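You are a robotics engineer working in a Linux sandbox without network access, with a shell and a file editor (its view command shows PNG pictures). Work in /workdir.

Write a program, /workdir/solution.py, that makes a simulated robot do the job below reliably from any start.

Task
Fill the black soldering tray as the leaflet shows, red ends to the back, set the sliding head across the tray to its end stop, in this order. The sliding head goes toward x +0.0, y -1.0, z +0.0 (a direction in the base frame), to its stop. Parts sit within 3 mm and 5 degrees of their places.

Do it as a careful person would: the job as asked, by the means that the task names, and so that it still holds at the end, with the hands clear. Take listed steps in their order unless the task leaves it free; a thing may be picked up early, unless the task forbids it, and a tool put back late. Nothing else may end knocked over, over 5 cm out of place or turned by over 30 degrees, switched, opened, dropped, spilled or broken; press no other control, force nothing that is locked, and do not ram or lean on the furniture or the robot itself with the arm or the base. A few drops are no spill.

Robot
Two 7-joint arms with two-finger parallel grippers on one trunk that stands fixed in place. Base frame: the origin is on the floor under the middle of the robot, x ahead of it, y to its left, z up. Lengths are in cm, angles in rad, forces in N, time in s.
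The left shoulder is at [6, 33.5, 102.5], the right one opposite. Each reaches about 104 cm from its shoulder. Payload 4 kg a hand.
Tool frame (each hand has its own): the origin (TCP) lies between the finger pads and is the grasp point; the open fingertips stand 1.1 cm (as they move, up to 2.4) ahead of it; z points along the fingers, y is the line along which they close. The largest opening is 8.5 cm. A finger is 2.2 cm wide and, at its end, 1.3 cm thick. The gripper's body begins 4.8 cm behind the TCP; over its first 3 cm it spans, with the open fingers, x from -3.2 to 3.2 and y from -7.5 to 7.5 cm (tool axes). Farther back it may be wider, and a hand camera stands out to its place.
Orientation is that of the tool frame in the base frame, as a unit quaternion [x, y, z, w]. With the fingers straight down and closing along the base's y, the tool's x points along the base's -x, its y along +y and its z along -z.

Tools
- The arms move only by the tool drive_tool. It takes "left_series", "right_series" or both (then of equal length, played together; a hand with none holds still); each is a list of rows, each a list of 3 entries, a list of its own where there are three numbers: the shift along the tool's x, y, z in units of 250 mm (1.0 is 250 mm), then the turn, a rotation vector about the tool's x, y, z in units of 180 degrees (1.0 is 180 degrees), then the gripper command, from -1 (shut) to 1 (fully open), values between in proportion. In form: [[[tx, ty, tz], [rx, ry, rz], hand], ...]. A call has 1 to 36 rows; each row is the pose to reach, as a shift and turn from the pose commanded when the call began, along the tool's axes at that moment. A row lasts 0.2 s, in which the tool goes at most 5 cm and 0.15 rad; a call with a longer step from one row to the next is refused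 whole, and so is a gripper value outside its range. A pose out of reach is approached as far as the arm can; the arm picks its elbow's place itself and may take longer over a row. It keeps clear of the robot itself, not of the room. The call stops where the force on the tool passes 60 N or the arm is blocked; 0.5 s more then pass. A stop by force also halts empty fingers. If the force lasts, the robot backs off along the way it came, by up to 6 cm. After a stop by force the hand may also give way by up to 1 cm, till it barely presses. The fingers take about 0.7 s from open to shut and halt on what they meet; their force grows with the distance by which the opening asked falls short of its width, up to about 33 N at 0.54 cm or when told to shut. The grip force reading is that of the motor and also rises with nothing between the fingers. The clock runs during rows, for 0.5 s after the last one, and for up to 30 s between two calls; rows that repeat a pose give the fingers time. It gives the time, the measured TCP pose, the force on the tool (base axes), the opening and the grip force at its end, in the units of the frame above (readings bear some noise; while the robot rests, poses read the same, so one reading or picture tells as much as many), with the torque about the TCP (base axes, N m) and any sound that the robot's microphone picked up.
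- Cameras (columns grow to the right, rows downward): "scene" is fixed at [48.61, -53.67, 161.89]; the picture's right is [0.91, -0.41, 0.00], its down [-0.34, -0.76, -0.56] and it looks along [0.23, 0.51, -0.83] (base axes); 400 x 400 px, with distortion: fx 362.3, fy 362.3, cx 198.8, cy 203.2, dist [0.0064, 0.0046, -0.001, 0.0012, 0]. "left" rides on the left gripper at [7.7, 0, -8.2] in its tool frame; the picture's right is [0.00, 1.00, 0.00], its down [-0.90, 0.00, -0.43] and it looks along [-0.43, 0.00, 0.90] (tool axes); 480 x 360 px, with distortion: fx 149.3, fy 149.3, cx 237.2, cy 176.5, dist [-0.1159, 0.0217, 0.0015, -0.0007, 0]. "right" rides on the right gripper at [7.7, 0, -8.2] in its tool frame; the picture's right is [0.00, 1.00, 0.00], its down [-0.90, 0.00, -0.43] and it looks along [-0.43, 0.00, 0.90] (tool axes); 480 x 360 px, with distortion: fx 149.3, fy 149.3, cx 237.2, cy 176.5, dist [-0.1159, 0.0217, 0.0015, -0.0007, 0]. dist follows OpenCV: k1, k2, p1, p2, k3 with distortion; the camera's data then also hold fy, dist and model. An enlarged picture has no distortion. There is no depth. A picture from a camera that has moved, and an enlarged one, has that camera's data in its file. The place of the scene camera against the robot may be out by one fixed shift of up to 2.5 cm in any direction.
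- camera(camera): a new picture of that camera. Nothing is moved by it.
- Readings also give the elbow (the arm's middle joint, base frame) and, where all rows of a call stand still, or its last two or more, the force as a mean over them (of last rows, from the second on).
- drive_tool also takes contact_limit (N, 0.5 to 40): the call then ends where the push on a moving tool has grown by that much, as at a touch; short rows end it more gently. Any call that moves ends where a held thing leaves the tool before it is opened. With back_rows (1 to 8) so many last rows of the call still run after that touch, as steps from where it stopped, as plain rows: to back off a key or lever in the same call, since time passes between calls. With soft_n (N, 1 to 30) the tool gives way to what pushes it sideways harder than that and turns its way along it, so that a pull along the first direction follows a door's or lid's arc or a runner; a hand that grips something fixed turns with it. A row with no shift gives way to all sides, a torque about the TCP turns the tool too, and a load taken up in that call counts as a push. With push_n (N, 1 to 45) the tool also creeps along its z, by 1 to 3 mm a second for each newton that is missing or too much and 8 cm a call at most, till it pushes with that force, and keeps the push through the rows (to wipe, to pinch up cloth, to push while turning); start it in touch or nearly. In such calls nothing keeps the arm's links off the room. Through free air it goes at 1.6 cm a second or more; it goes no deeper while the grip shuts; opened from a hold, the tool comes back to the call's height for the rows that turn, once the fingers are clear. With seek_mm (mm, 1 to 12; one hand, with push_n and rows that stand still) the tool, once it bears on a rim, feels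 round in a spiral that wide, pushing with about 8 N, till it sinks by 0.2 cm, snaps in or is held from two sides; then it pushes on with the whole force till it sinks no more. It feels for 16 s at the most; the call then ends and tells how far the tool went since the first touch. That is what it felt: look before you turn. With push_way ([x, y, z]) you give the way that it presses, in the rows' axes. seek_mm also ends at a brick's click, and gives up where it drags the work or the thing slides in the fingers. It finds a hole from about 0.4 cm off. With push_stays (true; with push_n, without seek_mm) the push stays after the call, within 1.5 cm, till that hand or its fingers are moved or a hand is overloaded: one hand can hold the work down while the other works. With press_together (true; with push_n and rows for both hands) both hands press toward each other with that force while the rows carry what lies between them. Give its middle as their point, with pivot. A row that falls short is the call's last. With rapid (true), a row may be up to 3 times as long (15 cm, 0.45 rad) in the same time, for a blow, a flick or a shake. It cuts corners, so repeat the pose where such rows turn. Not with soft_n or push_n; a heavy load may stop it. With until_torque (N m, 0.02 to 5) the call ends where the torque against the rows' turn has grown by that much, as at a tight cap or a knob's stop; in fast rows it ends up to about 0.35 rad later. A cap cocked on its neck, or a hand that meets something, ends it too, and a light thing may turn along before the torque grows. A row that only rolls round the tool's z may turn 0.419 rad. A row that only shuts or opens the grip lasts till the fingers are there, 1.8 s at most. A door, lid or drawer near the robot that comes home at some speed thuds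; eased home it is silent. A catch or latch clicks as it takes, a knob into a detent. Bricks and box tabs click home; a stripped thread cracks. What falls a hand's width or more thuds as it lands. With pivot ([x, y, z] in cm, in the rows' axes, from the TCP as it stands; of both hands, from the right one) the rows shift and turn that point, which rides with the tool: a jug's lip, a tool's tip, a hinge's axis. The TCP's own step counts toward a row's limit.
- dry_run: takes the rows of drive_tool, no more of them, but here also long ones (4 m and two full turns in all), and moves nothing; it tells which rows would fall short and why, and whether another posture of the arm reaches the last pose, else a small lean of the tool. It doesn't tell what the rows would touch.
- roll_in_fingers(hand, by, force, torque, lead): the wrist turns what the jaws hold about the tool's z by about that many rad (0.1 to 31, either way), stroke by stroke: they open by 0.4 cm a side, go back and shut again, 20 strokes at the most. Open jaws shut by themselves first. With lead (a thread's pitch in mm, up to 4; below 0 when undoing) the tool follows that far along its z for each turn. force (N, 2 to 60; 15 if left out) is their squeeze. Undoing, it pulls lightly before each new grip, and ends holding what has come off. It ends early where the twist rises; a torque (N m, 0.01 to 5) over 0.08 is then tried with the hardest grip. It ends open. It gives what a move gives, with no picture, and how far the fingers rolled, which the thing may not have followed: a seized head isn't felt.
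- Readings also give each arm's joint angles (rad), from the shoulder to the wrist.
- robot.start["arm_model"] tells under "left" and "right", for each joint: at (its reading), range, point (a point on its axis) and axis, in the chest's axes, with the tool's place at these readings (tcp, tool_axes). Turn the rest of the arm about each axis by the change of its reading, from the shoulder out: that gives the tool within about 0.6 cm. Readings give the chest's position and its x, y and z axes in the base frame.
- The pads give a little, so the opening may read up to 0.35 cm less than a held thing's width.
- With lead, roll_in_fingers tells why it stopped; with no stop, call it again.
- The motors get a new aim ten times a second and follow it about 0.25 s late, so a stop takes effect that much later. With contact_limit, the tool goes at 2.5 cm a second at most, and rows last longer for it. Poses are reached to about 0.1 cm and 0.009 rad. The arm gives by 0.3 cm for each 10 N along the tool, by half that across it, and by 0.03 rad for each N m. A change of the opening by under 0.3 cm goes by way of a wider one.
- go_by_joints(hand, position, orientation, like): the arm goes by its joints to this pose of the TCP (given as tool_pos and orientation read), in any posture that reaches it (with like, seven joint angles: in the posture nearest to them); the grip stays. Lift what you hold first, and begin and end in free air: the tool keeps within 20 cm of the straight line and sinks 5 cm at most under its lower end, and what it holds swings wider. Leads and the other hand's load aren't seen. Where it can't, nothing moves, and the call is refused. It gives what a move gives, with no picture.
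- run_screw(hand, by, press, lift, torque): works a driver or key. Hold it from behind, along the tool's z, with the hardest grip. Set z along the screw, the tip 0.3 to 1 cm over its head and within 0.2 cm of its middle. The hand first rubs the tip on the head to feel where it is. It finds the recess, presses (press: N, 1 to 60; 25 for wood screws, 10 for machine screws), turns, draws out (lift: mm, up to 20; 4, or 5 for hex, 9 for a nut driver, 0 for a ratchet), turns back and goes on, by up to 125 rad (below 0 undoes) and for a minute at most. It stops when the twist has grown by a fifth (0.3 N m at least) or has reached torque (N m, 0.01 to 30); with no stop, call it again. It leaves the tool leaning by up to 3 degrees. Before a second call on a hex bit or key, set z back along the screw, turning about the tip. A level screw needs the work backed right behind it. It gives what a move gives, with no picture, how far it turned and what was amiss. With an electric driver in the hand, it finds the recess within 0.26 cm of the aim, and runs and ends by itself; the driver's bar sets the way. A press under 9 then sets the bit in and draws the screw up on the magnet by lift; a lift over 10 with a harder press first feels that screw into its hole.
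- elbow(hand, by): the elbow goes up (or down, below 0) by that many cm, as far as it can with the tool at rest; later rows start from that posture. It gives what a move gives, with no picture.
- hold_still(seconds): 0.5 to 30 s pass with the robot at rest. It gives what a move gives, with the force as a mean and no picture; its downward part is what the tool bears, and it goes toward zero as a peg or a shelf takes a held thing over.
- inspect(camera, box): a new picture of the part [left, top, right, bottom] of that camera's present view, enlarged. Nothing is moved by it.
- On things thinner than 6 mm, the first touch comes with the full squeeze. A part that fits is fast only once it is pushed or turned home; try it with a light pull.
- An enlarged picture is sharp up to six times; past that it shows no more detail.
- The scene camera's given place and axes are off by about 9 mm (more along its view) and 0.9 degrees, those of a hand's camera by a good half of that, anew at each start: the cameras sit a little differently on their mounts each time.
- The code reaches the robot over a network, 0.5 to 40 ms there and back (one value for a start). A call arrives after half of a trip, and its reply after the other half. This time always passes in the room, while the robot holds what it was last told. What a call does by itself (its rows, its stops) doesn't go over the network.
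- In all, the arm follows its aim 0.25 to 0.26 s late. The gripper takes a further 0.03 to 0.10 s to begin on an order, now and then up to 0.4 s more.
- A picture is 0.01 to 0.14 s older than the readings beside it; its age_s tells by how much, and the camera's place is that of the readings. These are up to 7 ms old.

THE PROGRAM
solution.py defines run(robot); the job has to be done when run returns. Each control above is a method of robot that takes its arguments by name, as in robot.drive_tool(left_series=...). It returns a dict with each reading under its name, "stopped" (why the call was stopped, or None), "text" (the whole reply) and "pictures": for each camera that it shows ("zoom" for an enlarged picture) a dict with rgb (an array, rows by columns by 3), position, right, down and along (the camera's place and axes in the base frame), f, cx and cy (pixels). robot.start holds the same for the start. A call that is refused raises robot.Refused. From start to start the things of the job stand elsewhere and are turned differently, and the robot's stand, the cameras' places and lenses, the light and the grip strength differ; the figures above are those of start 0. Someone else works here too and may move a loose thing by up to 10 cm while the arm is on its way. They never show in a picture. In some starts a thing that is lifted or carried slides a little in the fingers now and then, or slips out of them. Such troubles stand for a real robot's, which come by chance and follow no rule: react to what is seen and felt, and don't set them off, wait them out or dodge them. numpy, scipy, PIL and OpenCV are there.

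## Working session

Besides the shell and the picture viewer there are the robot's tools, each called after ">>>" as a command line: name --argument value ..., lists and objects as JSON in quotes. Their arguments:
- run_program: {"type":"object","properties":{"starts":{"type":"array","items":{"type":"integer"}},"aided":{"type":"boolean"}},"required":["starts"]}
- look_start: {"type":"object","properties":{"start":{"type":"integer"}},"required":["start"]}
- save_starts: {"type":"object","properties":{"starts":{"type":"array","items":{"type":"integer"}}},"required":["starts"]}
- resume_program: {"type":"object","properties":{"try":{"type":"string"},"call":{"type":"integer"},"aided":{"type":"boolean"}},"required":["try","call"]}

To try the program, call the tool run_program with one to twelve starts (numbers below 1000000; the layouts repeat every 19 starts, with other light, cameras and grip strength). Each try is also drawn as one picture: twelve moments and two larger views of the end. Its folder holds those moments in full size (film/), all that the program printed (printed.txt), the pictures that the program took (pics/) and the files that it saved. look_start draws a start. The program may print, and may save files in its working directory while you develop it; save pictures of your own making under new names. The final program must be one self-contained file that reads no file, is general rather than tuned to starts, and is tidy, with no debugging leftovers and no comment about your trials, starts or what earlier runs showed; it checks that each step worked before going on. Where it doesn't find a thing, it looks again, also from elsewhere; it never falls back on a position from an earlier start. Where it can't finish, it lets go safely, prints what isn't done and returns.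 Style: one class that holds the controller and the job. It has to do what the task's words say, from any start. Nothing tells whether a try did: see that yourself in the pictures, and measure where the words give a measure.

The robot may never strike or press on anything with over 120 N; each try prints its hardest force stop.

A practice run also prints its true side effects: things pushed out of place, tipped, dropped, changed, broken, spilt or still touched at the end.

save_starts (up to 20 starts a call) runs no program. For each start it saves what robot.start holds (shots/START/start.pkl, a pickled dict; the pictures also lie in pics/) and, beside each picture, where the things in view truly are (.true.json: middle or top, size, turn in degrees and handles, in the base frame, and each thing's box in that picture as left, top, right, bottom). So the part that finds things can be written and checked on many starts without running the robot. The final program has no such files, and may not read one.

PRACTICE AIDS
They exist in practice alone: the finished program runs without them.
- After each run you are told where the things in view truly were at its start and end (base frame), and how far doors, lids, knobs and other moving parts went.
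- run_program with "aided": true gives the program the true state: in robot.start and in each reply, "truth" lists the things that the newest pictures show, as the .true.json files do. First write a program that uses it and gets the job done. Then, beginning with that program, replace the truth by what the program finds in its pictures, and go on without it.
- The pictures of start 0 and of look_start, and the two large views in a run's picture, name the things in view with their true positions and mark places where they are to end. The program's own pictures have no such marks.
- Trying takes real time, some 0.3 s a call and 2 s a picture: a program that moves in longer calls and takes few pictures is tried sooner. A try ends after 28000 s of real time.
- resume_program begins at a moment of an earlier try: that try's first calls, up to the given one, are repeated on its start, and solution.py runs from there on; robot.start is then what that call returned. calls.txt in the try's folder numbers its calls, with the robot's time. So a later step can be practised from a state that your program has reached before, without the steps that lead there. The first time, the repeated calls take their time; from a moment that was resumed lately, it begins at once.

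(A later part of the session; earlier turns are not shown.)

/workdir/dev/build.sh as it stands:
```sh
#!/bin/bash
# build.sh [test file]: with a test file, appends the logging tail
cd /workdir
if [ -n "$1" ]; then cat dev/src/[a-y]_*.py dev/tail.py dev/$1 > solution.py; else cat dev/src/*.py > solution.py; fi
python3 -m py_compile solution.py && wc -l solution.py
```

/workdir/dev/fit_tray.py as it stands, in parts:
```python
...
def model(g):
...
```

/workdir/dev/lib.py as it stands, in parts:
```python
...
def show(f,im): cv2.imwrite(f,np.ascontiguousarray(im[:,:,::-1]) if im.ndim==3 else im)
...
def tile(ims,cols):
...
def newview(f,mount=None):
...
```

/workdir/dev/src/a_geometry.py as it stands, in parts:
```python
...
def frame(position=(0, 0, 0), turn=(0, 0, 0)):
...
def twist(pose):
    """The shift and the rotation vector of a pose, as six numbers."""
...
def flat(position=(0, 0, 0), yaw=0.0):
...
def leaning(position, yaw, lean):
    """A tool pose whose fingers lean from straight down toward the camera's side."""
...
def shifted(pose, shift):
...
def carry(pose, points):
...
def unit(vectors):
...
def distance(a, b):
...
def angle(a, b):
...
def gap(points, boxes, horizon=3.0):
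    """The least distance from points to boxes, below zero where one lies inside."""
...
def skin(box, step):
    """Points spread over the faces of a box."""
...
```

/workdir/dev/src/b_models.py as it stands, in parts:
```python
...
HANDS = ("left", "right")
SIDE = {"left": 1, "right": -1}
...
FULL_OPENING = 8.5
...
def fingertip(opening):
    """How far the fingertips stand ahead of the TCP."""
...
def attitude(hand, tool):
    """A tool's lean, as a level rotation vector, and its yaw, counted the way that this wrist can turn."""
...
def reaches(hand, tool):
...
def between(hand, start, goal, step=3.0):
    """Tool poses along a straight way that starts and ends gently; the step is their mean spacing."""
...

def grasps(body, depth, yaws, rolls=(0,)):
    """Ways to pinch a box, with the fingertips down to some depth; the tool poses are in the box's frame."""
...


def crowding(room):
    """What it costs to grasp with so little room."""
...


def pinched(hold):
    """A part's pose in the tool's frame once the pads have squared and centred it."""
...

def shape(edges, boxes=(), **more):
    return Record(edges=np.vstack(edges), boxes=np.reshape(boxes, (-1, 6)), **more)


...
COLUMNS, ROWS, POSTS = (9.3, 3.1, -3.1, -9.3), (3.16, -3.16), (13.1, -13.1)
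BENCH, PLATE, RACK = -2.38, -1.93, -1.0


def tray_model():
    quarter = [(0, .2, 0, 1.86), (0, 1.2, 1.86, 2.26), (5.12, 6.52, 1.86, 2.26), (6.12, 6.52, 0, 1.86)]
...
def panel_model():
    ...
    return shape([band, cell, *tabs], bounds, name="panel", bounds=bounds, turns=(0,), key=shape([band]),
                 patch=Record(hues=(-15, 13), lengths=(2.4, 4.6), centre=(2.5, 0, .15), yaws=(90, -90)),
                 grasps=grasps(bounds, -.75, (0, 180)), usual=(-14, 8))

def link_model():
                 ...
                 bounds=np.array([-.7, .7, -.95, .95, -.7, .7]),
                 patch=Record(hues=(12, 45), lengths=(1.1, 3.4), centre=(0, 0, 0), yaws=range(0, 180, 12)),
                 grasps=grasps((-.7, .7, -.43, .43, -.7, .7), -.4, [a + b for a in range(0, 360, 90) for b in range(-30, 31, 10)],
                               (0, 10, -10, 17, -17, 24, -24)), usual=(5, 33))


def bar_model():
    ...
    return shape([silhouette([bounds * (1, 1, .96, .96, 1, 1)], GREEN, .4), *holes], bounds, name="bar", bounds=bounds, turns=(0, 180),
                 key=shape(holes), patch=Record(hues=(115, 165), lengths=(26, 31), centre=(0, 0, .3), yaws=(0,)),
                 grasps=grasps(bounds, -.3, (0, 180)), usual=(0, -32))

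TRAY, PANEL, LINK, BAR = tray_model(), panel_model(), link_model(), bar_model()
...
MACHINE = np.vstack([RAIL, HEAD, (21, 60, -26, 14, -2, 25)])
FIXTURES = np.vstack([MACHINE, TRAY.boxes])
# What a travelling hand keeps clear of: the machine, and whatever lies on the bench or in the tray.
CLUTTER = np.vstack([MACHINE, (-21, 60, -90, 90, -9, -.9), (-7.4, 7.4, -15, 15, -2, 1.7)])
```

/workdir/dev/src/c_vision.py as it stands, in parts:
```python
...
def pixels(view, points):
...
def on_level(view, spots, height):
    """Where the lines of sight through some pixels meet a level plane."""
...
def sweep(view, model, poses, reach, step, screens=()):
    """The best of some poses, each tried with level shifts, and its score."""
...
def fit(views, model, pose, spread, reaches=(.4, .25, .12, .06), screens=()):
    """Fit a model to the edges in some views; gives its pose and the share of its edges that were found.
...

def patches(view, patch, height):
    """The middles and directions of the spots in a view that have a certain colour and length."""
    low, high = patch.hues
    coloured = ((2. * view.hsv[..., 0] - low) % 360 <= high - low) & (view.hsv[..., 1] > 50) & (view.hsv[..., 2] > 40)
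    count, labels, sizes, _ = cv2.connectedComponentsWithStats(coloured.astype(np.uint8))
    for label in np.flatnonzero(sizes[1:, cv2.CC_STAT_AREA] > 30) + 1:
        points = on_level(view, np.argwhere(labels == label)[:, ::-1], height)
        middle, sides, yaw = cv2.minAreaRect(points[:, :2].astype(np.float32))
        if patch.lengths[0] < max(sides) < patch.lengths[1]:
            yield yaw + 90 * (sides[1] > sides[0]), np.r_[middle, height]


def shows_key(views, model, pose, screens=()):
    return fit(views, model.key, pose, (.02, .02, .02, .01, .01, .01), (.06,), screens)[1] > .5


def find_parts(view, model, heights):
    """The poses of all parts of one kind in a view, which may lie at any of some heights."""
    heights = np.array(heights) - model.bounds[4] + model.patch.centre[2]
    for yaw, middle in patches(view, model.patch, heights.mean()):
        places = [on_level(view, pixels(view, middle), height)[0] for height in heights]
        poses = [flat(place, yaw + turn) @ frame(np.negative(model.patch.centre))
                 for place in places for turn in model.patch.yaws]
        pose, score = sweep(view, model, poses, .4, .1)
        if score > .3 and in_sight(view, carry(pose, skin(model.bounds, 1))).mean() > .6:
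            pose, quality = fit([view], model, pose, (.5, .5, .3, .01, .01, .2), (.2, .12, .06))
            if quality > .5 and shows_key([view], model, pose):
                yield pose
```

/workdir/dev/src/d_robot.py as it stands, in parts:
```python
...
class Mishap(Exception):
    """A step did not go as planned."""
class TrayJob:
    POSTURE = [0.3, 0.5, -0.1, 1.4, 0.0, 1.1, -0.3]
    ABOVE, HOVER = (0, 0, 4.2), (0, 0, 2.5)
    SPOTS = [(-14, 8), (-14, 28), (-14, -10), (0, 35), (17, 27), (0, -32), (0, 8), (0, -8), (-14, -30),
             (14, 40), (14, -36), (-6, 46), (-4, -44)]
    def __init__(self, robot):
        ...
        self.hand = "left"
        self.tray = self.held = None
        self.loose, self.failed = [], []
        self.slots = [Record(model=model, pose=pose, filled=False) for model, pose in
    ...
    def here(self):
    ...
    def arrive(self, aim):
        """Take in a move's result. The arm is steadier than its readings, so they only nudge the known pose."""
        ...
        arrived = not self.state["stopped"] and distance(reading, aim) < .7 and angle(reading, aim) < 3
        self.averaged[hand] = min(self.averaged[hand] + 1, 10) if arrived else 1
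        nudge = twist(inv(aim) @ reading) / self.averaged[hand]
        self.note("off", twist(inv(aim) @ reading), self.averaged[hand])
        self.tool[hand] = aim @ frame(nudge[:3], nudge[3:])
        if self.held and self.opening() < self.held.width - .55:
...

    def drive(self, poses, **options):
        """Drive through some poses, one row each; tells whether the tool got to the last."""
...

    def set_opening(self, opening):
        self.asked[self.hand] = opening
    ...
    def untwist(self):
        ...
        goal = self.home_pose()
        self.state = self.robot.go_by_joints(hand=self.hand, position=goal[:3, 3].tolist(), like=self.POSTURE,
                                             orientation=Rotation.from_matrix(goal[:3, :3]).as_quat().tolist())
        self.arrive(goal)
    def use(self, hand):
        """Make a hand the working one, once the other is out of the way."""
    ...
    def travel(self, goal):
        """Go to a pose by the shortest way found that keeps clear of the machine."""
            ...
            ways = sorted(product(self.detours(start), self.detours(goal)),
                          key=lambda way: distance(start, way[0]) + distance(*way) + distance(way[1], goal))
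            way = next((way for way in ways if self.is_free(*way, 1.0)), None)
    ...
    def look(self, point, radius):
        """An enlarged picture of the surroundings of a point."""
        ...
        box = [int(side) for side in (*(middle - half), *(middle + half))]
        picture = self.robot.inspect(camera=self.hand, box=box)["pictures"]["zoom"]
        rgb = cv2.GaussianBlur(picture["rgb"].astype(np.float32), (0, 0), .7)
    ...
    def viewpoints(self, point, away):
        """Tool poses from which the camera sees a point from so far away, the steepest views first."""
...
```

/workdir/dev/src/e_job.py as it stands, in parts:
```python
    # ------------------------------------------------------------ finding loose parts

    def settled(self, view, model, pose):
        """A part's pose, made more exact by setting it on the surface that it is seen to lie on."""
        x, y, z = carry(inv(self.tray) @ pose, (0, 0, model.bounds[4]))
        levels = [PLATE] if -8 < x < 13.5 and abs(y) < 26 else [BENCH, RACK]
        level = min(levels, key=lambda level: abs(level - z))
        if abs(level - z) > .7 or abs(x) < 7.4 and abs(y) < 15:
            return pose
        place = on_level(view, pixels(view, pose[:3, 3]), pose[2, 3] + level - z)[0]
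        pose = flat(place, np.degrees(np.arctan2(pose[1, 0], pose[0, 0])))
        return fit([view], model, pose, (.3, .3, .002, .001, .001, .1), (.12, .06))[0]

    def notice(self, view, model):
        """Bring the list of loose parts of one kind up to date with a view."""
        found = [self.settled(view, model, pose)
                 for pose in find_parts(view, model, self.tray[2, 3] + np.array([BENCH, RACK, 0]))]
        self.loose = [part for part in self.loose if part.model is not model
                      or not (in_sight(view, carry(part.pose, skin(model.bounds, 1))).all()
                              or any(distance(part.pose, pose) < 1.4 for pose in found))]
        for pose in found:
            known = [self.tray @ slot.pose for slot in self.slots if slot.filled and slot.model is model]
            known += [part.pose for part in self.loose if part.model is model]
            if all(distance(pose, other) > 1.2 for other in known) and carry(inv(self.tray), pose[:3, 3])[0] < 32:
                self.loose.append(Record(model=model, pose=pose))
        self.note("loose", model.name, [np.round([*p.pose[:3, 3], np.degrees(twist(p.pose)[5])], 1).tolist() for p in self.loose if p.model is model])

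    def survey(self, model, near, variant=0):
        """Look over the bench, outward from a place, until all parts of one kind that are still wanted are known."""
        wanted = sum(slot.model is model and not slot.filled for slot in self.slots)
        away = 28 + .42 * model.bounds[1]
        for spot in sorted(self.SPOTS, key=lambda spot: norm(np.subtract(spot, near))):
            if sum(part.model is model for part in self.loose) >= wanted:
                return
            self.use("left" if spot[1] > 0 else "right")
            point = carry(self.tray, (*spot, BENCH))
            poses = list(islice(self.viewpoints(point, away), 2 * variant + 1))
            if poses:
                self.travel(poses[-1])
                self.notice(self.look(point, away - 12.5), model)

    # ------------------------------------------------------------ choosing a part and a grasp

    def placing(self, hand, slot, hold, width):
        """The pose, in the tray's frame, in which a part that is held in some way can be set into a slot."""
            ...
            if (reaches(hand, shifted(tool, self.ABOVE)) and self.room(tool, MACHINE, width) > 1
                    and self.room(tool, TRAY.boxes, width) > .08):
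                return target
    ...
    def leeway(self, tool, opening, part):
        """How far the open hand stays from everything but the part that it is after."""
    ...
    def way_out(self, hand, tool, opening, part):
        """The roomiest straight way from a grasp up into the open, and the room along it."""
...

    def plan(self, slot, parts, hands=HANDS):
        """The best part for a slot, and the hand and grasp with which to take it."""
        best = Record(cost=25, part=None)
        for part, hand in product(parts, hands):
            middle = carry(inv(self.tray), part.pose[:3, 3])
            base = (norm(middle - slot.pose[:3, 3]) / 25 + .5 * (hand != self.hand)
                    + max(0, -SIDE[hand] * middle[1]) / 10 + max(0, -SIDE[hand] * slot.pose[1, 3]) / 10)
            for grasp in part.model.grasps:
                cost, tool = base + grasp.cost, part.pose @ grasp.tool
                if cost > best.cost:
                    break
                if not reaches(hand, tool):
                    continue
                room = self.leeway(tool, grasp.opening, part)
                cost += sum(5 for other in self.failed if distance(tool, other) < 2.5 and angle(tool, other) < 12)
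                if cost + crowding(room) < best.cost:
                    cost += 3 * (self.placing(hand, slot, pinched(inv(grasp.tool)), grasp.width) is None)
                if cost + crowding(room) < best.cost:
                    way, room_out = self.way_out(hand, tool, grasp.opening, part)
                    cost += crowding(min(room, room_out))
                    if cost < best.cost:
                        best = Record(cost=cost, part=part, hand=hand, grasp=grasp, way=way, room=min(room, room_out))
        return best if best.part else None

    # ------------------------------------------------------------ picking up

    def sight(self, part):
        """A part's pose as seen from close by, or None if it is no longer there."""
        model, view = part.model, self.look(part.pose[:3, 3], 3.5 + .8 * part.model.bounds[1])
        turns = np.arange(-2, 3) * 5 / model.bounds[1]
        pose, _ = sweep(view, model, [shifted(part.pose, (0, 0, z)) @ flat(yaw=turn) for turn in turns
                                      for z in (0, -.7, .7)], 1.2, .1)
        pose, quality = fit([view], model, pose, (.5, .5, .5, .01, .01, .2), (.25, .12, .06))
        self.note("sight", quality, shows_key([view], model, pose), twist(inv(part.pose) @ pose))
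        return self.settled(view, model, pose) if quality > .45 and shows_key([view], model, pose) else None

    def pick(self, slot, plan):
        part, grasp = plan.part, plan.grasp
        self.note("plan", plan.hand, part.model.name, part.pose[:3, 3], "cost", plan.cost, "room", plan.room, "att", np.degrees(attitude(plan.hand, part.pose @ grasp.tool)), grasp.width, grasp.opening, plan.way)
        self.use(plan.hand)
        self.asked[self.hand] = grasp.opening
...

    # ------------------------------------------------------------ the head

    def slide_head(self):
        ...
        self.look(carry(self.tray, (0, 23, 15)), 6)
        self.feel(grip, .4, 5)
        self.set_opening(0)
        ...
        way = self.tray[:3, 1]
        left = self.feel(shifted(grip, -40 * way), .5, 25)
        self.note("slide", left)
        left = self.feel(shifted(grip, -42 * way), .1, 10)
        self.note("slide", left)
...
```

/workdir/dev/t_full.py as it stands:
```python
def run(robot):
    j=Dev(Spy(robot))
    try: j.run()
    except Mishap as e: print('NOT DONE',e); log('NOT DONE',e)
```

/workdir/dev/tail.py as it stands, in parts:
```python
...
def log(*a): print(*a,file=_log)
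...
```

```bash
cd /workdir; cp -r dev/src /tmp/w/src_old; python3 - <<'E'
import re
p='/workdir/dev/src/b_models.py'; s=open(p).read()
a=s.index('def grasps('); b=s.index('def crowding(')
s=s[:a]+'''def grasps(body, depths, yaws, rolls=(0,), slides=(0,)):
    """Ways to pinch a box, with the fingertips down to some depth; the tool poses are in the box's frame."""
    corners, face, ways = skin(body, np.inf), skin((-1.1, 1.1, 0, 0, -2.4, 0), .1), []
    for yaw, roll, lean in product(yaws, rolls, range(-50, 51, 5)):
        turn = flat(yaw=yaw) @ frame(turn=(np.radians(roll), 0, 0)) @ leaning((0, 0, 0), 0, lean)
        axis = turn[:3, 1]
        width, span = 2 * body[2 * abs(axis[:2]).argmax() + 1], np.ptp(corners @ axis)
        opening = round(span + (.7 if roll else 1.2), 1)
        pad = carry(turn, face + (0, 0, fingertip(span)))
        for depth, slide in product(depths, slides):
            rise = depth - pad[:, 2].min() + max(0, abs(axis[2]) * (opening / 2 + .8) - .2)
            pads = [pad + side * axis * width / 2 + (0, 0, rise) for side in (1, -1)]
            touching = [(pad[:, 2] > body[4]) & (pad[:, 2] < body[5]) for pad in pads]
            if max(pad[:, 2].min() for pad in pads) < body[5] - .25:
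                x, y, _ = np.mean([pad[touch].mean(0) for pad, touch in zip(pads, touching)], 0) - slide * turn[:3, 0]
                bite = min(-face[touch, 2].mean() for touch in touching) + .1
                cost = .8 / bite + abs(lean - 10) / 30 + abs(roll) / 4 + abs((yaw + 45) % 90 - 45) / 10 + 3 * abs(slide)
                ways.append(Record(tool=shifted(turn, (-x, -y, rise)), width=width, opening=opening, bite=bite, cost=cost))
    return sorted(ways, key=lambda way: way.cost)


'''+s[b:]
s=s.replace('''            pads = [pad + side * axis * width / 2 + (0, 0, rise) for side in (1, -1)]''','''            pads = [pad + side * axis * width / 2 + (0, 0, rise) for side in (1, -1)]''')
s=s.replace("grasps=grasps(bounds, -.75, (0, 180)), usual=(-14, 8))","grasps=grasps(bounds, (-.8, -.45, -.13), (0, 180, 90, -90), slides=(0, .7, -.7)),\n                 rests=tilts(15, 30), usual=(-14, 8))")
s=s.replace("grasps((-.7, .7, -.43, .43, -.7, .7), -.4,","grasps((-.7, .7, -.42, .42, -.7, .7), (-.45,),").replace("24, -24)), usual=(5, 33))","24, -24)),\n                 rests=tilts(20), usual=(5, 33))")
s=s.replace("grasps=grasps(bounds, -.3, (0, 180)), usual=(0, -32))","grasps=grasps(bounds, (-.4,), (0, 180)), rests=tilts(), usual=(0, -32))")
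s=s.replace('''def tray_model():''','''def tilts(*angles):
    """Level, and then tilted to every side by some angles."""
    ways = [(np.cos(a), np.sin(a), 0) for a in np.arange(8) * np.pi / 4]
    return [[frame()]] + [[frame(turn=np.radians(tilt) * np.array(way)) for way in ways] for tilt in angles]


def tray_model():''')
s=s.replace("BENCH, PLATE, RACK = -2.38, -1.93, -1.0","BENCH, PLATE, FLOOR = -2.38, -1.93, -1.28")
s=s.replace("FIXTURES = np.vstack([MACHINE, TRAY.boxes])","FIXTURES = np.vstack([MACHINE, TRAY.boxes])\nGROUND = np.array([(-90, 90, -90, 90, -9, BENCH), (-8, 13.5, -26, 26, -9, PLATE), (-7.4, 7.4, -15, 15, -9, FLOOR)])")
open(p,'w').write(s)

p='/workdir/dev/src/c_vision.py'; s=open(p).read()
a=s.index('def patches(')
s=s[:a]+'''def patches(view, patch, height):
    """The middles and directions of the spots in a view that have a certain colour and size."""
    low, high = patch.hues
    coloured = ((2. * view.hsv[..., 0] - low) % 360 <= high - low) & (view.hsv[..., 1] > 50) & (view.hsv[..., 2] > 40)
    count, labels, sizes, _ = cv2.connectedComponentsWithStats(coloured.astype(np.uint8))
    for label in np.flatnonzero(sizes[1:, cv2.CC_STAT_AREA] > 30) + 1:
        points = on_level(view, np.argwhere(labels == label)[:, ::-1], height)
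        middle, sides, yaw = cv2.minAreaRect(points[:, :2].astype(np.float32))
        if patch.lengths[0] < max(sides) < patch.lengths[1] and min(sides) > patch.width:
            yield np.r_[middle, height], yaw + 90 * (sides[1] > sides[0])


def locate(view, model, guesses, reach, spread, screens=()):
    """The pose near one of some guesses that suits a view best, and how well it does."""
    pose, _ = sweep(view, model, guesses, reach, .1, screens)
    pose, quality = fit([view], model, pose, spread, (.3, .2, .12, .06), screens)
    keyed = model.key is None or fit([view], model.key, pose, (.02, .02, .02, .01, .01, .01), (.06,), screens)[1] > .5
    return pose, quality if keyed else quality / 2


def identify(view, model, place, yaw):
    """The pose of the part whose coloured patch is seen at some place, or None if it is no such part."""
    places = [on_level(view, pixels(view, place), place[2] + rise)[0] for rise in (-1.2, 0, 1.2)]
    best = (None, .6)
    for rests in model.rests:
        guesses = [flat(place, yaw + turn) @ rest @ frame(np.negative(model.patch.centre))
                   for place, turn, rest in product(places, model.patch.yaws, rests)]
        best = max(best, locate(view, model, guesses, .4, (.5, .5, 1, .1, .1, .2)), key=lambda find: find[1])
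        if best[1] > .85:
            break
    return best


'''
open(p,'w').write(s)
p='/workdir/dev/src/b_models.py'; s=open(p).read()
s=s.replace("def shape(edges, boxes=(), **more):\n    return Record(edges=np.vstack(edges), boxes=np.reshape(boxes, (-1, 6)), **more)","def shape(edges, boxes=(), key=None, **more):\n    return Record(edges=np.vstack(edges), boxes=np.reshape(boxes, (-1, 6)), key=key, **more)")
s=s.replace("lengths=(2.4, 4.6), centre","lengths=(2.4, 4.6), width=.3, centre").replace("lengths=(1.1, 3.4), centre","lengths=(1.1, 3.4), width=.85, centre").replace("lengths=(26, 31), centre","lengths=(20, 33), width=.8, centre")
open(p,'w').write(s)
E
cat > /tmp/w/c.py <<'E'
import time; t0=time.time()
exec(open('/workdir/dev/lib.py').read())
print('import',time.time()-t0,[len(m.grasps) for m in (PANEL,LINK,BAR)])
for m in (PANEL,LINK,BAR):
    for g in m.grasps[:12:2]+m.grasps[40:400:60]: print(m.name,round(g.cost,2),round(g.bite,2),g.width,g.opening,np.degrees(attitude('left',g.tool)).round(),g.tool[:3,3])
for f in ['runs/007_start0/v018.pkl','runs/008_start2/v019.pkl']:
    v=newview(f); print(list(patches(v,BAR.patch,74.9)))
show('/tmp/w/o.png',tile([newview(f).rgb for f in ['runs/007_start0/v018.pkl','runs/008_start2/v019.pkl']],2))
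E
python3 /tmp/w/c.py
```

```text
import 2.4031052589416504 [756, 3528, 42]
panel 1.11 0.72 3.6 4.8 [ -0. -10.  -0.] [-0.3    0.     1.672]
panel 1.11 0.72 5.8 7.0 [10. -0. 90.] [ 0.    -0.238  1.317]
panel 1.16 0.81 3.6 4.8 [-0. -5. -0.] [-0.133  0.     1.603]
panel 1.16 0.81 5.8 7.0 [ 5. -0. 90.] [ 0.    -0.102  1.244]
panel 1.22 0.9 3.6 4.8 [-0.  0. -0.] [0.    0.    1.516]
panel 1.22 0.9 5.8 7.0 [-0. -0. 90.] [0.    0.    1.156]
panel 2.1 0.63 3.6 4.8 [-0. 15. -0.] [0.464 0.    1.722]
panel 2.87 0.58 3.6 4.8 [-0. 35. -0.] [0.737 0.    1.728]
panel 3.32 0.9 5.8 7.0 [-0. -0. 90.] [0.    0.7   1.156]
panel 3.88 0.72 5.8 7.0 [-10.  -0.  90.] [0.    0.927 1.317]
panel 4.33 0.2 3.6 4.8 [-0.  0. -0.] [0.    0.    2.186]
panel 4.75 0.54 3.6 4.8 [-0. 25. -0.] [1.317 0.    1.764]
link 1.41 0.57 0.84 2.0 [ -0. -10.  -0.] [-0.268  0.     2.151]
link 1.41 0.57 0.84 2.0 [   0.   10. -180.] [ 0.268 -0.     2.151]
link 1.49 0.61 0.84 2.0 [-0. -5. -0.] [-0.13   0.     2.084]
link 1.49 0.61 0.84 2.0 [   0.    5. -180.] [ 0.13  -0.     2.084]
link 1.56 0.65 0.84 2.0 [-0.  0. -0.] [-0.     0.     1.997]
link 1.56 0.65 0.84 2.0 [   0.   -0. -180.] [ 0.    -0.     1.997]
link 2.32 0.54 0.84 2.0 [-0. 15. -0.] [0.403 0.    2.198]
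link 2.82 0.61 0.84 2.3 [  -1.   -5. -190.] [-0.128  0.023  2.085]
link 3.29 0.55 0.84 2.3 [   6.   34. -190.] [ 0.776 -0.137  2.187]
link 3.56 0.65 0.84 2.5 [ -0.   0. -20.] [ 0.    -0.     1.999]
link 4.03 0.59 0.84 2.3 [  -7.  -39. -190.] [-0.847  0.149  2.133]
link 4.29 0.55 0.84 2.5 [-12. -33. -20.] [-0.74   0.27   2.187]
bar 1.62 0.49 1.4 2.6 [ -0. -10.  -0.] [-0.27   0.     2.201]
bar 1.68 0.53 1.4 2.6 [-0. -5. -0.] [-0.141  0.     2.134]
bar 1.79 0.55 1.4 2.6 [-0.  0. -0.] [-0.     0.     2.047]
bar 1.88 0.47 1.4 2.6 [ -0. -15.  -0.] [-0.389  0.     2.249]
bar 2.01 0.53 1.4 2.6 [-0.  5. -0.] [0.141 0.    2.134]
bar 2.12 0.45 1.4 2.6 [ -0. -20.  -0.] [-0.505  0.     2.276]
bar 3.33 0.6 1.4 2.6 [-0. 50. -0.] [1.055 0.    2.016]
[(array([ 70.181, -30.776,  74.9  ]), 176.74219512939453), (array([ 68.286, -36.852,  74.9  ]), 7.340291500091553)]
[(array([ 71.924, -29.009,  74.9  ]), 5.2813215255737305), (array([ 64.295, -37.775,  74.9  ]), 175.45594787597656)]
```

View /tmp/w/o.png

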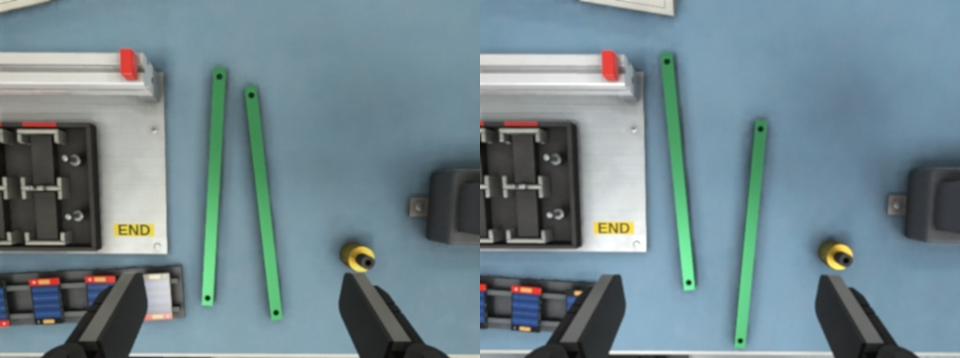

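```bash
cd /workdir; python3 - <<'E'
p='/workdir/dev/src/c_vision.py'; s=open(p).read()
s=s.replace('''    """The pose of the part whose coloured patch is seen at some place, or None if it is no such part."""''','''    """The pose of the part whose coloured patch is seen at some place, and how well it suits the view."""''')
s=s.replace("    best = (None, .6)\n","    best = (None, -1)\n")
open(p,'w').write(s.rstrip('\n')+'\n\n\n')
p='/workdir/dev/src/d_robot.py'; s=open(p).read()
s=s.replace("    ABOVE, HOVER = (0, 0, 4.2), (0, 0, 2.5)\n","    ABOVE, HOVER = (0, 0, 4.2), (0, 0, 3.4)\n")
s=s.replace("        self.tray = self.held = None\n        self.loose, self.failed = [], []","        self.tray = self.held = self.sought = None\n        self.loose, self.vacated, self.failed = [], [], []")
s=s.replace("min(self.averaged[hand] + 1, 10)","min(self.averaged[hand] + 1, 15)")
s=s.replace('''        self.note("off", twist(inv(aim) @ reading), self.averaged[hand])\n''','')
a=s.index("    def drive(self"); b=s.index("    def set_opening")
s=s[:a]+'''    def command(self, control, **arguments):
        try:
            return getattr(self.robot, control)(**arguments)
        except self.robot.Refused as refusal:
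            raise Mishap(f"the robot refused a call ({refusal})") from refusal

    def drive(self, poses, **options):
        """Drive through some poses, one row each; tells whether the tool got to the last."""
        grip = 2 * self.asked[self.hand] / FULL_OPENING - 1
        for first in range(0, len(poses), 36):
            batch = poses[first:first + 36]
            steps = [twist(inv(self.here()) @ pose) for pose in batch]
            rows = [[(step[:3] / 25).tolist(), (step[3:] / np.pi).tolist(), grip] for step in steps]
            self.state = self.command("drive_tool", **{f"{self.hand}_series": rows}, **options)
            if not self.arrive(batch[-1]):
                return False
        return True

    def move(self, goal):
        return self.drive(between(self.hand, self.here(), goal) + [goal])

    def feel(self, legs, force, wobble=0.0):
        """Creep along some legs, each a goal and a step, until something is touched; gives the distance left.

        The arm follows its rows most exactly in the soft mode, here set so stiff that it does not give way.
        """
        poses = [self.here()]
        for goal, step in legs:
            start = poses[-1]
            way = twist(inv(start) @ goal)
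            count = int(max(norm(way[:3]) / step, norm(way[3:]) / .05)) + 1
            poses += [start @ frame(way[:3] * k / count, way[3:] * k / count) for k in range(1, count + 1)]
        for k in range(2, count):
            poses[-k] = shifted(poses[-k], wobble * np.array([np.cos(k), np.sin(k), 0]))
        self.drive(poses[1:], contact_limit=force, soft_n=30)
        return float((self.here() - goal)[:3, 3] @ unit((start - goal)[:3, 3]))

'''+s[b:]
s=s.replace('''self.robot.go_by_joints(hand=self.hand, position=goal[:3, 3].tolist(), like=self.POSTURE,
                                             orientation''','''self.command("go_by_joints", hand=self.hand, position=goal[:3, 3].tolist(), like=self.POSTURE,
                                  orientation''')
s=s.replace('self.robot.inspect(camera=self.hand, box=box)','self.command("inspect", camera=self.hand, box=box)')
s=s.replace('''                          key=lambda way: distance(start, way[0]) + distance(*way) + distance(way[1], goal))''','''                          key=lambda way: norm(np.diff([pose[:3, 3] * (1, 1, 2) for pose in (start, *way, goal)], axis=0), axis=1).sum())''')
open(p,'w').write(s)

p='/workdir/dev/src/e_job.py'; s=open(p).read()
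a=s.index("    # ------------------------------------------------------------ finding loose parts"); b=s.index("    # ------------------------------------------------------------ choosing")
s=s[:a]+'''    # ------------------------------------------------------------ finding loose parts

    def on_tray(self, pose):
        """A pose's position in the tray's frame."""
        return carry(inv(self.tray), pose[:3, 3])

    def known(self, model):
        return [part for part in self.loose if part.model is model]

    def forget(self, parts):
        self.loose = [part for part in self.loose if all(part is not other for other in parts)]

    def notice(self, view, model):
        """Take a closer look at each patch in a view that may be an unknown part of some kind."""
        height = self.tray[2, 3] + BENCH + 1.3
        marks = [carry(self.tray, (7.15, y, -.36)) for y in COLUMNS if model is PANEL]
        for place, yaw in patches(view, model.patch, height):
            poses = [part.pose for part in self.known(model)]
            poses += [self.tray @ slot.pose for slot in self.slots if slot.filled and slot.model is model]
            spots = [pixels(view, point) for point in marks + [carry(pose, model.patch.centre) for pose in poses]]
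            if any(norm(on_level(view, spot, height)[0] - place) < .8 for spot in spots):
                continue
            pose, quality = identify(self.look(place, 3 + model.bounds[1]), model, place, yaw)
            x, y, z = self.on_tray(pose)
            self.note("identify", model.name, quality, twist(pose))
            if quality > .65 and x < 32 and BENCH - .5 < z < 6 and all(distance(pose, other) > 1 for other in poses):
                self.loose.append(Record(model=model, pose=pose))

    def survey(self, model, count, variant):
        """Look over so many places, from the likeliest on, until all parts of one kind are accounted for."""
        wanted = sum(slot.model is model and not slot.filled for slot in self.slots)
        away = 28 + .42 * model.bounds[1]
        for spot in sorted(self.SPOTS, key=lambda spot: norm(spot - self.on_tray(self.sought)[:2]))[:count]:
            if len(self.known(model)) >= wanted:
                return
            self.use("left" if spot[1] > 0 else "right")
            point = carry(self.tray, (*spot, BENCH))
            poses = list(islice(self.viewpoints(point, away), 2 * variant + 1))
            if poses:
                self.asked[self.hand] = FULL_OPENING
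                self.travel(poses[-1])
                self.notice(self.look(point, away - 12.5), model)

'''+s[b:]
s=s.replace('''                    and self.room(tool, TRAY.boxes, width) > .08):''','''                    and self.room(tool, TRAY.boxes, width) > .08 and self.room(tool, GROUND, width) > -.15):''')
a=s.index("    def plan("); b=s.index("    # ------------------------------------------------------------ the head")
s=s[:a]+'''    def plan(self, slot, parts, hands=HANDS):
        """The best part for a slot, and the hand and grasp with which to take it."""
        best = Record(cost=30, part=None)
        for part, hand in product(parts, hands):
            middle = self.on_tray(part.pose)
            base = (norm(middle - slot.pose[:3, 3]) / 25 + .5 * (hand != self.hand) + 6 * (norm(middle[:2] / (11, 18), np.inf) > 1)
                    + max(0, -SIDE[hand] * middle[1]) / 10 + max(0, -SIDE[hand] * slot.pose[1, 3]) / 10)
            for grasp in part.model.grasps:
                cost, tool = base + grasp.cost, part.pose @ grasp.tool
                if cost > best.cost:
                    break
                if not reaches(hand, tool) or tool[2, 2] > -.55 or self.room(tool, GROUND, grasp.width) < -.12:
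                    continue
                room = self.leeway(tool, grasp.opening, part)
                cost += sum(4 for other in self.failed if distance(tool, other) < 1 and angle(tool, other) < 12)
                if cost + crowding(room) < best.cost:
                    cost += 3 * (self.placing(hand, slot, pinched(inv(grasp.tool)), grasp.width) is None)
                if cost + crowding(room) < best.cost:
                    way, room_out = self.way_out(hand, tool, grasp.opening, part)
                    cost += crowding(min(room, room_out))
                    if cost < best.cost:
                        best = Record(cost=cost, part=part, hand=hand, grasp=grasp, way=way, room=min(room, room_out))
        return best if best.part else None

    # ------------------------------------------------------------ picking up

    def sight(self, part):
        """A part's pose as seen from close by, or None if it is no longer there."""
        model, view = part.model, self.look(part.pose[:3, 3], 3.5 + .8 * part.model.bounds[1])
        guesses = [part.pose @ flat(yaw=turn) for turn in np.arange(-2, 3) * 5 / model.bounds[1]]
        pose, quality = locate(view, model, guesses, 1.0, (.5, .5, .3, .02, .02, .2))
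        self.note("sight", quality, twist(inv(part.pose) @ pose))
        return pose if quality > .6 else None

    def pick(self, plan):
        """Take a part up, unless it turns out to lie elsewhere than thought."""
        part, grasp = plan.part, plan.grasp
        self.note("PLAN", plan.hand, part.model.name, part.pose[:3, 3], "cost", plan.cost, "room", plan.room, "att", np.degrees(attitude(plan.hand, part.pose @ grasp.tool)).round(), grasp.width, grasp.opening, plan.way)
        self.use(plan.hand)
        self.asked[self.hand] = grasp.opening
        self.failed.append(part.pose @ grasp.tool)
        self.sought = part.pose
        self.travel(shifted(part.pose @ grasp.tool, plan.way))
        pose = self.sight(part)
        if pose is None:
            self.forget([part])
            raise Mishap(f"a {part.model.name} is not where it was")
        moved, part.pose = distance(pose, part.pose), pose
        if moved > .6:
            self.failed.pop()
            return
        tool = pose @ grasp.tool
        legs = [(shifted(tool, .85 * plan.way), .4), (shifted(tool, .45 * plan.way), .4), (tool, .18)]
        if self.feel(legs, 4) < 1.3 * grasp.bite:
            self.set_opening(0)
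        self.forget([part])
        if self.asked[self.hand] == 0 and abs(self.opening() - grasp.width + .05) < .3:
            self.held = Record(model=part.model, width=grasp.width, hold=pinched(inv(self.here()) @ pose))
            self.failed.pop()
            self.vacated.append(part)
        else:
            self.set_opening(grasp.opening)
        self.feel([(shifted(tool, plan.way), .5)], 12)
        if not self.held:
            raise Mishap(f"a {part.model.name} could not be gripped")

    # ------------------------------------------------------------ setting down

    def look_at_slot(self, slot, pose):
        """A view of a part at or over its slot, and the tray's pose as that view shows it."""
        model = slot.model
        point = pose[:3, 3] + (0, 0, -1)
        if model is BAR:
            point = point + 6 * np.sign(self.here()[:3, 0] @ pose[:3, 0]) * pose[:3, 0]
        view = self.look(point, 4 + .55 * model.bounds[1])
        screens = [(pose, model.bounds[None])]
        screens += [(self.tray @ other.pose, other.model.bounds[None]) for other in self.slots if other.filled]
        tray, quality = locate(view, TRAY, [self.tray], .4, (.3, .3, .2, .0005, .0005, .02), screens)
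        self.note("local tray", quality, twist(inv(self.tray) @ tray))
        return view, tray if quality > .5 else self.tray

    def check_hold(self, view):
        """Measure how the part sits in the fingers; tells whether it could be made out."""
        model, hold = self.held.model, self.held.hold
        pose, quality = locate(view, model, [view.tool @ hold], .3, (.3, .1, .08, .003, .03, .02))
        self.note("hold", quality, twist(inv(view.tool @ hold) @ pose), twist(inv(view.tool) @ pose)[:3])
        if quality < .85:
            slips = [frame(hold[:3, 3] + (0, 0, z), (0, tilt, 0)) @ frame(-hold[:3, 3]) @ hold
                     for z, tilt in product(np.arange(-2, 3) * .35, np.arange(-4, 5) * .2 / np.sqrt(model.bounds[1]))]
            wide = locate(view, model, [view.tool @ slip for slip in slips], .8, (.3, .1, .2, .003, .1, .02))
            pose, quality = max((pose, quality), wide, key=lambda find: find[1])
            self.note("wide hold", wide[1], twist(inv(view.tool @ hold) @ wide[0]))
        if quality > .6:
            self.held.hold = inv(view.tool) @ pose
        return quality > .6

    def let_go(self):
        width, self.held = self.held.width, None
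        self.set_opening(width + .45)
        self.feel([(shifted(self.here(), (0, 0, 3.8)), .5)], 12)

    def line_up(self, slot):
        """Bring the held part over its slot; gives the tool pose that will seat it, or None if there is none."""
        tray, looked_from = self.tray, None
        for _ in range(5):
            target = self.placing(self.hand, slot, self.held.hold, self.held.width)
            if target is None:
                break
            tool = tray @ target @ inv(self.held.hold)
            hover = shifted(tool, self.HOVER)
            if looked_from is not None and distance(looked_from, hover) < .7 and angle(looked_from, hover) < 3:
                return tool
            if distance(self.here(), hover) > 1.5 or angle(self.here(), hover) > 10:
                self.travel(shifted(tool, self.ABOVE))
            self.feel([(hover, .5)], 4)
            view, tray = self.look_at_slot(slot, self.here() @ self.held.hold)
            if not self.check_hold(view):
                break
            looked_from = view.tool
        return None

    def insert(self, slot):
        """Lower the held part into its slot, wobbling it if it catches; tells whether it went in."""
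        aside = self.tray[:3, 0] * .2 * np.sign(slot.pose[0, 3]) * (slot.model is PANEL)
        for wobble in (0, .1, .15, .1):
            tool = self.line_up(slot)
            if tool is None:
                break
            legs = [(shifted(tool, aside + (0, 0, 2.3)), .4)]
            if slot.model is PANEL:
                legs += [(shifted(tool, aside + (0, 0, .9)), .25), (shifted(tool, (0, 0, .65)), .15)]
            left = self.feel(legs + [(shifted(tool, (0, 0, -.12)), .06 if wobble else .11)], 8 if wobble else 5, wobble)
            self.note("INSERT", slot.model.name, "wobble", wobble, "left", left)
            if left < .35:
                self.let_go()
                return True
            self.feel([(shifted(self.here(), (0, 0, 3.5 - left)), .5)], 12)
        return False

    def put_aside(self):
        """Set the held part down on a free place, to take it afresh."""
        model = self.held.model
        places = [part.pose for part in self.vacated if part.model is model and part.pose[2, 2] > .998
                  and norm(self.on_tray(part.pose)[:2] / (10, 26), np.inf) > 1 and self.on_tray(part.pose)[0] < 10]
        places.sort(key=lambda place: (-round(place[2, 3]), distance(place, self.here())))
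        places += [self.tray @ flat((x, SIDE[self.hand] * y, BENCH - model.bounds[4])) for x, y in product((6, 0, -5), (35, 39))]
        for place, yaw in product(places, (0, 180, 90, -90)):
            pose = place @ flat(yaw=yaw)
            tool, body = pose @ inv(self.held.hold), carry(pose, skin(model.bounds, 1))
            if (reaches(self.hand, shifted(tool, self.ABOVE)) and self.room(tool, MACHINE) > 1
                    and all(gap(carry(inv(part.pose), body), part.model.boxes) > 2 for part in self.loose)):
                break
        else:
            raise Mishap("there is no free place on the bench")
        self.travel(shifted(tool, self.ABOVE))
        self.feel([(shifted(tool, (0, 0, 1.5)), .4), (shifted(tool, (0, 0, -.6)), .12)], 3)
        self.sought = self.here() @ self.held.hold
        self.let_go()

    def is_seated(self, slot):
        """Whether the hand's camera shows a part lying true in a slot."""
        view, tray = self.look_at_slot(slot, self.tray @ slot.pose)
        pose, quality = locate(view, slot.model, [tray @ slot.pose], .4, (.3, .3, .15, .03, .03, .1))
        off, corners = inv(tray @ slot.pose) @ pose, skin(slot.model.bounds, np.inf)
        worst = norm(carry(off, corners) - corners, axis=1).max()
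        self.note("SEATED", slot.model.name, quality, worst, twist(off))
        return quality > .6 and worst < .33 and abs(twist(off)[5]) < np.radians(4)

    def fill(self, slot):
        """Get a part into a slot, starting over after any mishap."""
        model = slot.model
        untouched = not any(other.filled for other in self.slots if other.model is model)
        self.sought, searches = self.tray @ flat((*model.usual, 0)), 0
        for attempt in range(14):
            try:
                if not self.held:
                    if not self.known(model) or untouched and not attempt:
                        self.survey(model, len(self.SPOTS), searches % 3)
                        searches += 1
                    elif attempt:
                        self.survey(model, 2, 0)
                    plan = self.plan(slot, self.known(model))
                    if plan is None:
                        self.forget(self.known(model))
                        continue
                    self.pick(plan)
                if self.held:
                    if self.insert(slot):
                        slot.filled = self.is_seated(slot)
                        self.sought = self.here()
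                    else:
                        self.put_aside()
                if slot.filled:
                    return
            except Mishap as mishap:
                self.note("MISHAP", mishap)
                self.sought = self.here()
        raise Mishap(f"a {model.name} would not go into its place")

'''+s[b:]
s=s.replace("self.feel(grip, .4, 5)","self.feel([(grip, .4)], 5)").replace("self.feel(shifted(grip, -40 * way), .5, 25)","self.feel([(shifted(grip, -40 * way), .5)], 25)").replace("self.feel(shifted(grip, -42 * way), .1, 10)","self.feel([(shifted(grip, -42 * way), .1)], 10)")
open(p,'w').write(s)
E
cat > dev/lg.sh <<'E'
#!/bin/bash
# lg.sh run-folder : notes only
grep -E '^#|truth|TEXT|REFUSED|NOT DONE|look' /workdir/runs/$1/log.txt | cut -c1-${2:-150}
E
dev/build.sh t_full.py
```

```text
1053 solution.py
```

>>> run_program --starts '[1,6]' --aided true

```text
start 1: the program ran to its end; ended at 812 s after 336 calls; force stops 0; side effects: none; picture: runs/020_start1/film.png
truly, at the start (base frame, cm): red-ended solar panel middle [57.5, 29.0, 75.5], turned 179.0 degrees; red-ended solar panel middle [57.5, 22.3, 75.5], turned -179.0 degrees; red-ended solar panel middle [57.4, 15.6, 75.5], turned 0.0 degrees; red-ended solar panel middle [57.3, 8.9, 75.5], turned 178.0 degrees; red-ended solar panel middle [57.3, 2.2, 75.5], turned -2.0 degrees; red-ended solar panel middle [57.2, -4.5, 75.5], turned 179.0 degrees; red-ended solar panel middle [57.1, -11.2, 75.5], turned 177.0 degrees; red-ended solar panel middle [57.0, -17.9, 75.5], turned -1.0 degrees; copper link middle [64.9, 31.8, 74.7], turned -13.0 degrees; copper link middle [68.4, 31.8, 74.7], turned -23.0 degrees; copper link middle [72.9, 33.5, 74.7],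 turned -14.0 degrees; copper link middle [88.3, 27.8, 74.7], turned -17.0 degrees; hold-down bar middle [72.2, -31.2, 74.6], turned -2.0 degrees; hold-down bar middle [70.7, -37.6, 74.6], turned -11.0 degrees; sliding head middle [76.1, 21.0, 85.6], slid to 0.0 (shut 0.0, open 41.0); long panel board middle [57.3, 5.6, 74.7], turned -91.0 degrees
truly, at the end (base frame, cm): red-ended solar panel middle [67.4, 7.2, 76.1], turned -180.0 degrees; red-ended solar panel middle [67.4, 1.1, 76.1], turned 180.0 degrees; red-ended solar panel middle [67.4, -5.1, 76.1], turned -180.0 degrees; red-ended solar panel middle [73.7, 7.2, 76.1], turned 180.0 degrees; red-ended solar panel middle [73.6, 1.1, 76.1], turned 180.0 degrees; red-ended solar panel middle [73.7, -5.1, 76.1], turned -180.0 degrees; red-ended solar panel middle [73.7, -11.2, 76.1], turned -180.0 degrees; red-ended solar panel middle [67.4, -11.2, 76.1], turned 180.0 degrees; copper link middle [68.3, 20.3, 75.3], turned 91.0 degrees; copper link middle [68.5, 31.8, 74.7], turned -24.0 degrees; copper link middle [56.8, 25.8, 75.2], turned -93.0 degrees; copper link middle [88.3, 27.8, 74.7], turned -17.0 degrees; hold-down bar middle [72.2, -31.2, 74.6], turned -2.0 degrees; hold-down bar middle [70.7, -37.6, 74.6], turned -11.0 degrees; sliding head middle [76.1, 21.0, 85.6], slid to 0.0 (shut 0.0, open 41.0); red test lead middle [59.5, 47.8, 74.3]
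truly, parts that move: sliding head slides from 0 (shut) to 410 (open) mm: 0 at the start, 0 to 0 on the way, 0 at the end
NOT DONE a link would not go into its place

start 6: the program ran to its end; ended at 1038 s after 403 calls; force stops 0; side effects: none; picture: runs/020_start6/film.png
truly, at the start (base frame, cm): red-ended solar panel middle [55.1, 23.9, 75.5], turned 179.0 degrees; red-ended solar panel middle [55.0, 17.2, 75.5], turned -179.0 degrees; red-ended solar panel middle [54.9, 10.5, 75.5], turned 0.0 degrees; red-ended solar panel middle [54.8, 3.8, 75.5], turned 178.0 degrees; red-ended solar panel middle [54.7, -2.9, 75.5], turned -2.0 degrees; red-ended solar panel middle [54.6, -9.6, 75.5], turned 179.0 degrees; red-ended solar panel middle [54.5, -16.3, 75.5], turned 177.0 degrees; red-ended solar panel middle [54.5, -23.0, 75.5], turned -1.0 degrees; copper link middle [61.0, 28.5, 74.7], turned 9.0 degrees; copper link middle [67.6, 34.0, 74.7], turned 6.0 degrees; copper link middle [71.9, 36.0, 74.7], turned 1.0 degrees; hold-down bar middle [73.8, -29.8, 74.6], turned 1.0 degrees; hold-down bar middle [67.7, -39.2, 74.6], turned -3.0 degrees; sliding head middle [76.1, 21.0, 85.6], slid to 0.0 (shut 0.0, open 41.0); long panel board middle [54.8, 0.4, 74.7], turned -91.0 degrees; red test lead middle [59.5, 47.8, 74.3]
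truly, at the end (base frame, cm): red-ended solar panel middle [67.3, 7.3, 76.1], turned 180.0 degrees; red-ended solar panel middle [67.4, 1.1, 76.1], turned -180.0 degrees; red-ended solar panel middle [73.6, 7.2, 76.1], turned 180.0 degrees; red-ended solar panel middle [73.7, 1.1, 76.1], turned 180.0 degrees; red-ended solar panel middle [73.7, -5.0, 76.1], turned -180.0 degrees; red-ended solar panel middle [73.6, -11.2, 76.1], turned -180.0 degrees; red-ended solar panel middle [67.3, -11.3, 76.1], turned 180.0 degrees; red-ended solar panel middle [67.4, -5.1, 76.1], turned 180.0 degrees; copper link middle [70.5, 7.2, 77.0], turned -92.0 degrees; copper link middle [60.6, 27.7, 74.7], turned 9.0 degrees; copper link middle [71.9, 36.0, 74.7], turned 1.0 degrees; hold-down bar middle [73.8, -29.8, 74.6], turned 1.0 degrees; hold-down bar middle [67.7, -39.2, 74.6], turned -3.0 degrees; sliding head middle [76.1, 21.0, 85.6], slid to 0.0 (shut 0.0, open 41.0); red test lead middle [59.5, 47.8, 74.3]; yellow test lead middle [68.5, 47.8, 74.3]
truly, parts that move: sliding head slides from 0 (shut) to 410 (open) mm: 0 at the start, 0 to 0 on the way, 0 at the end
NOT DONE a link would not go into its place
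```

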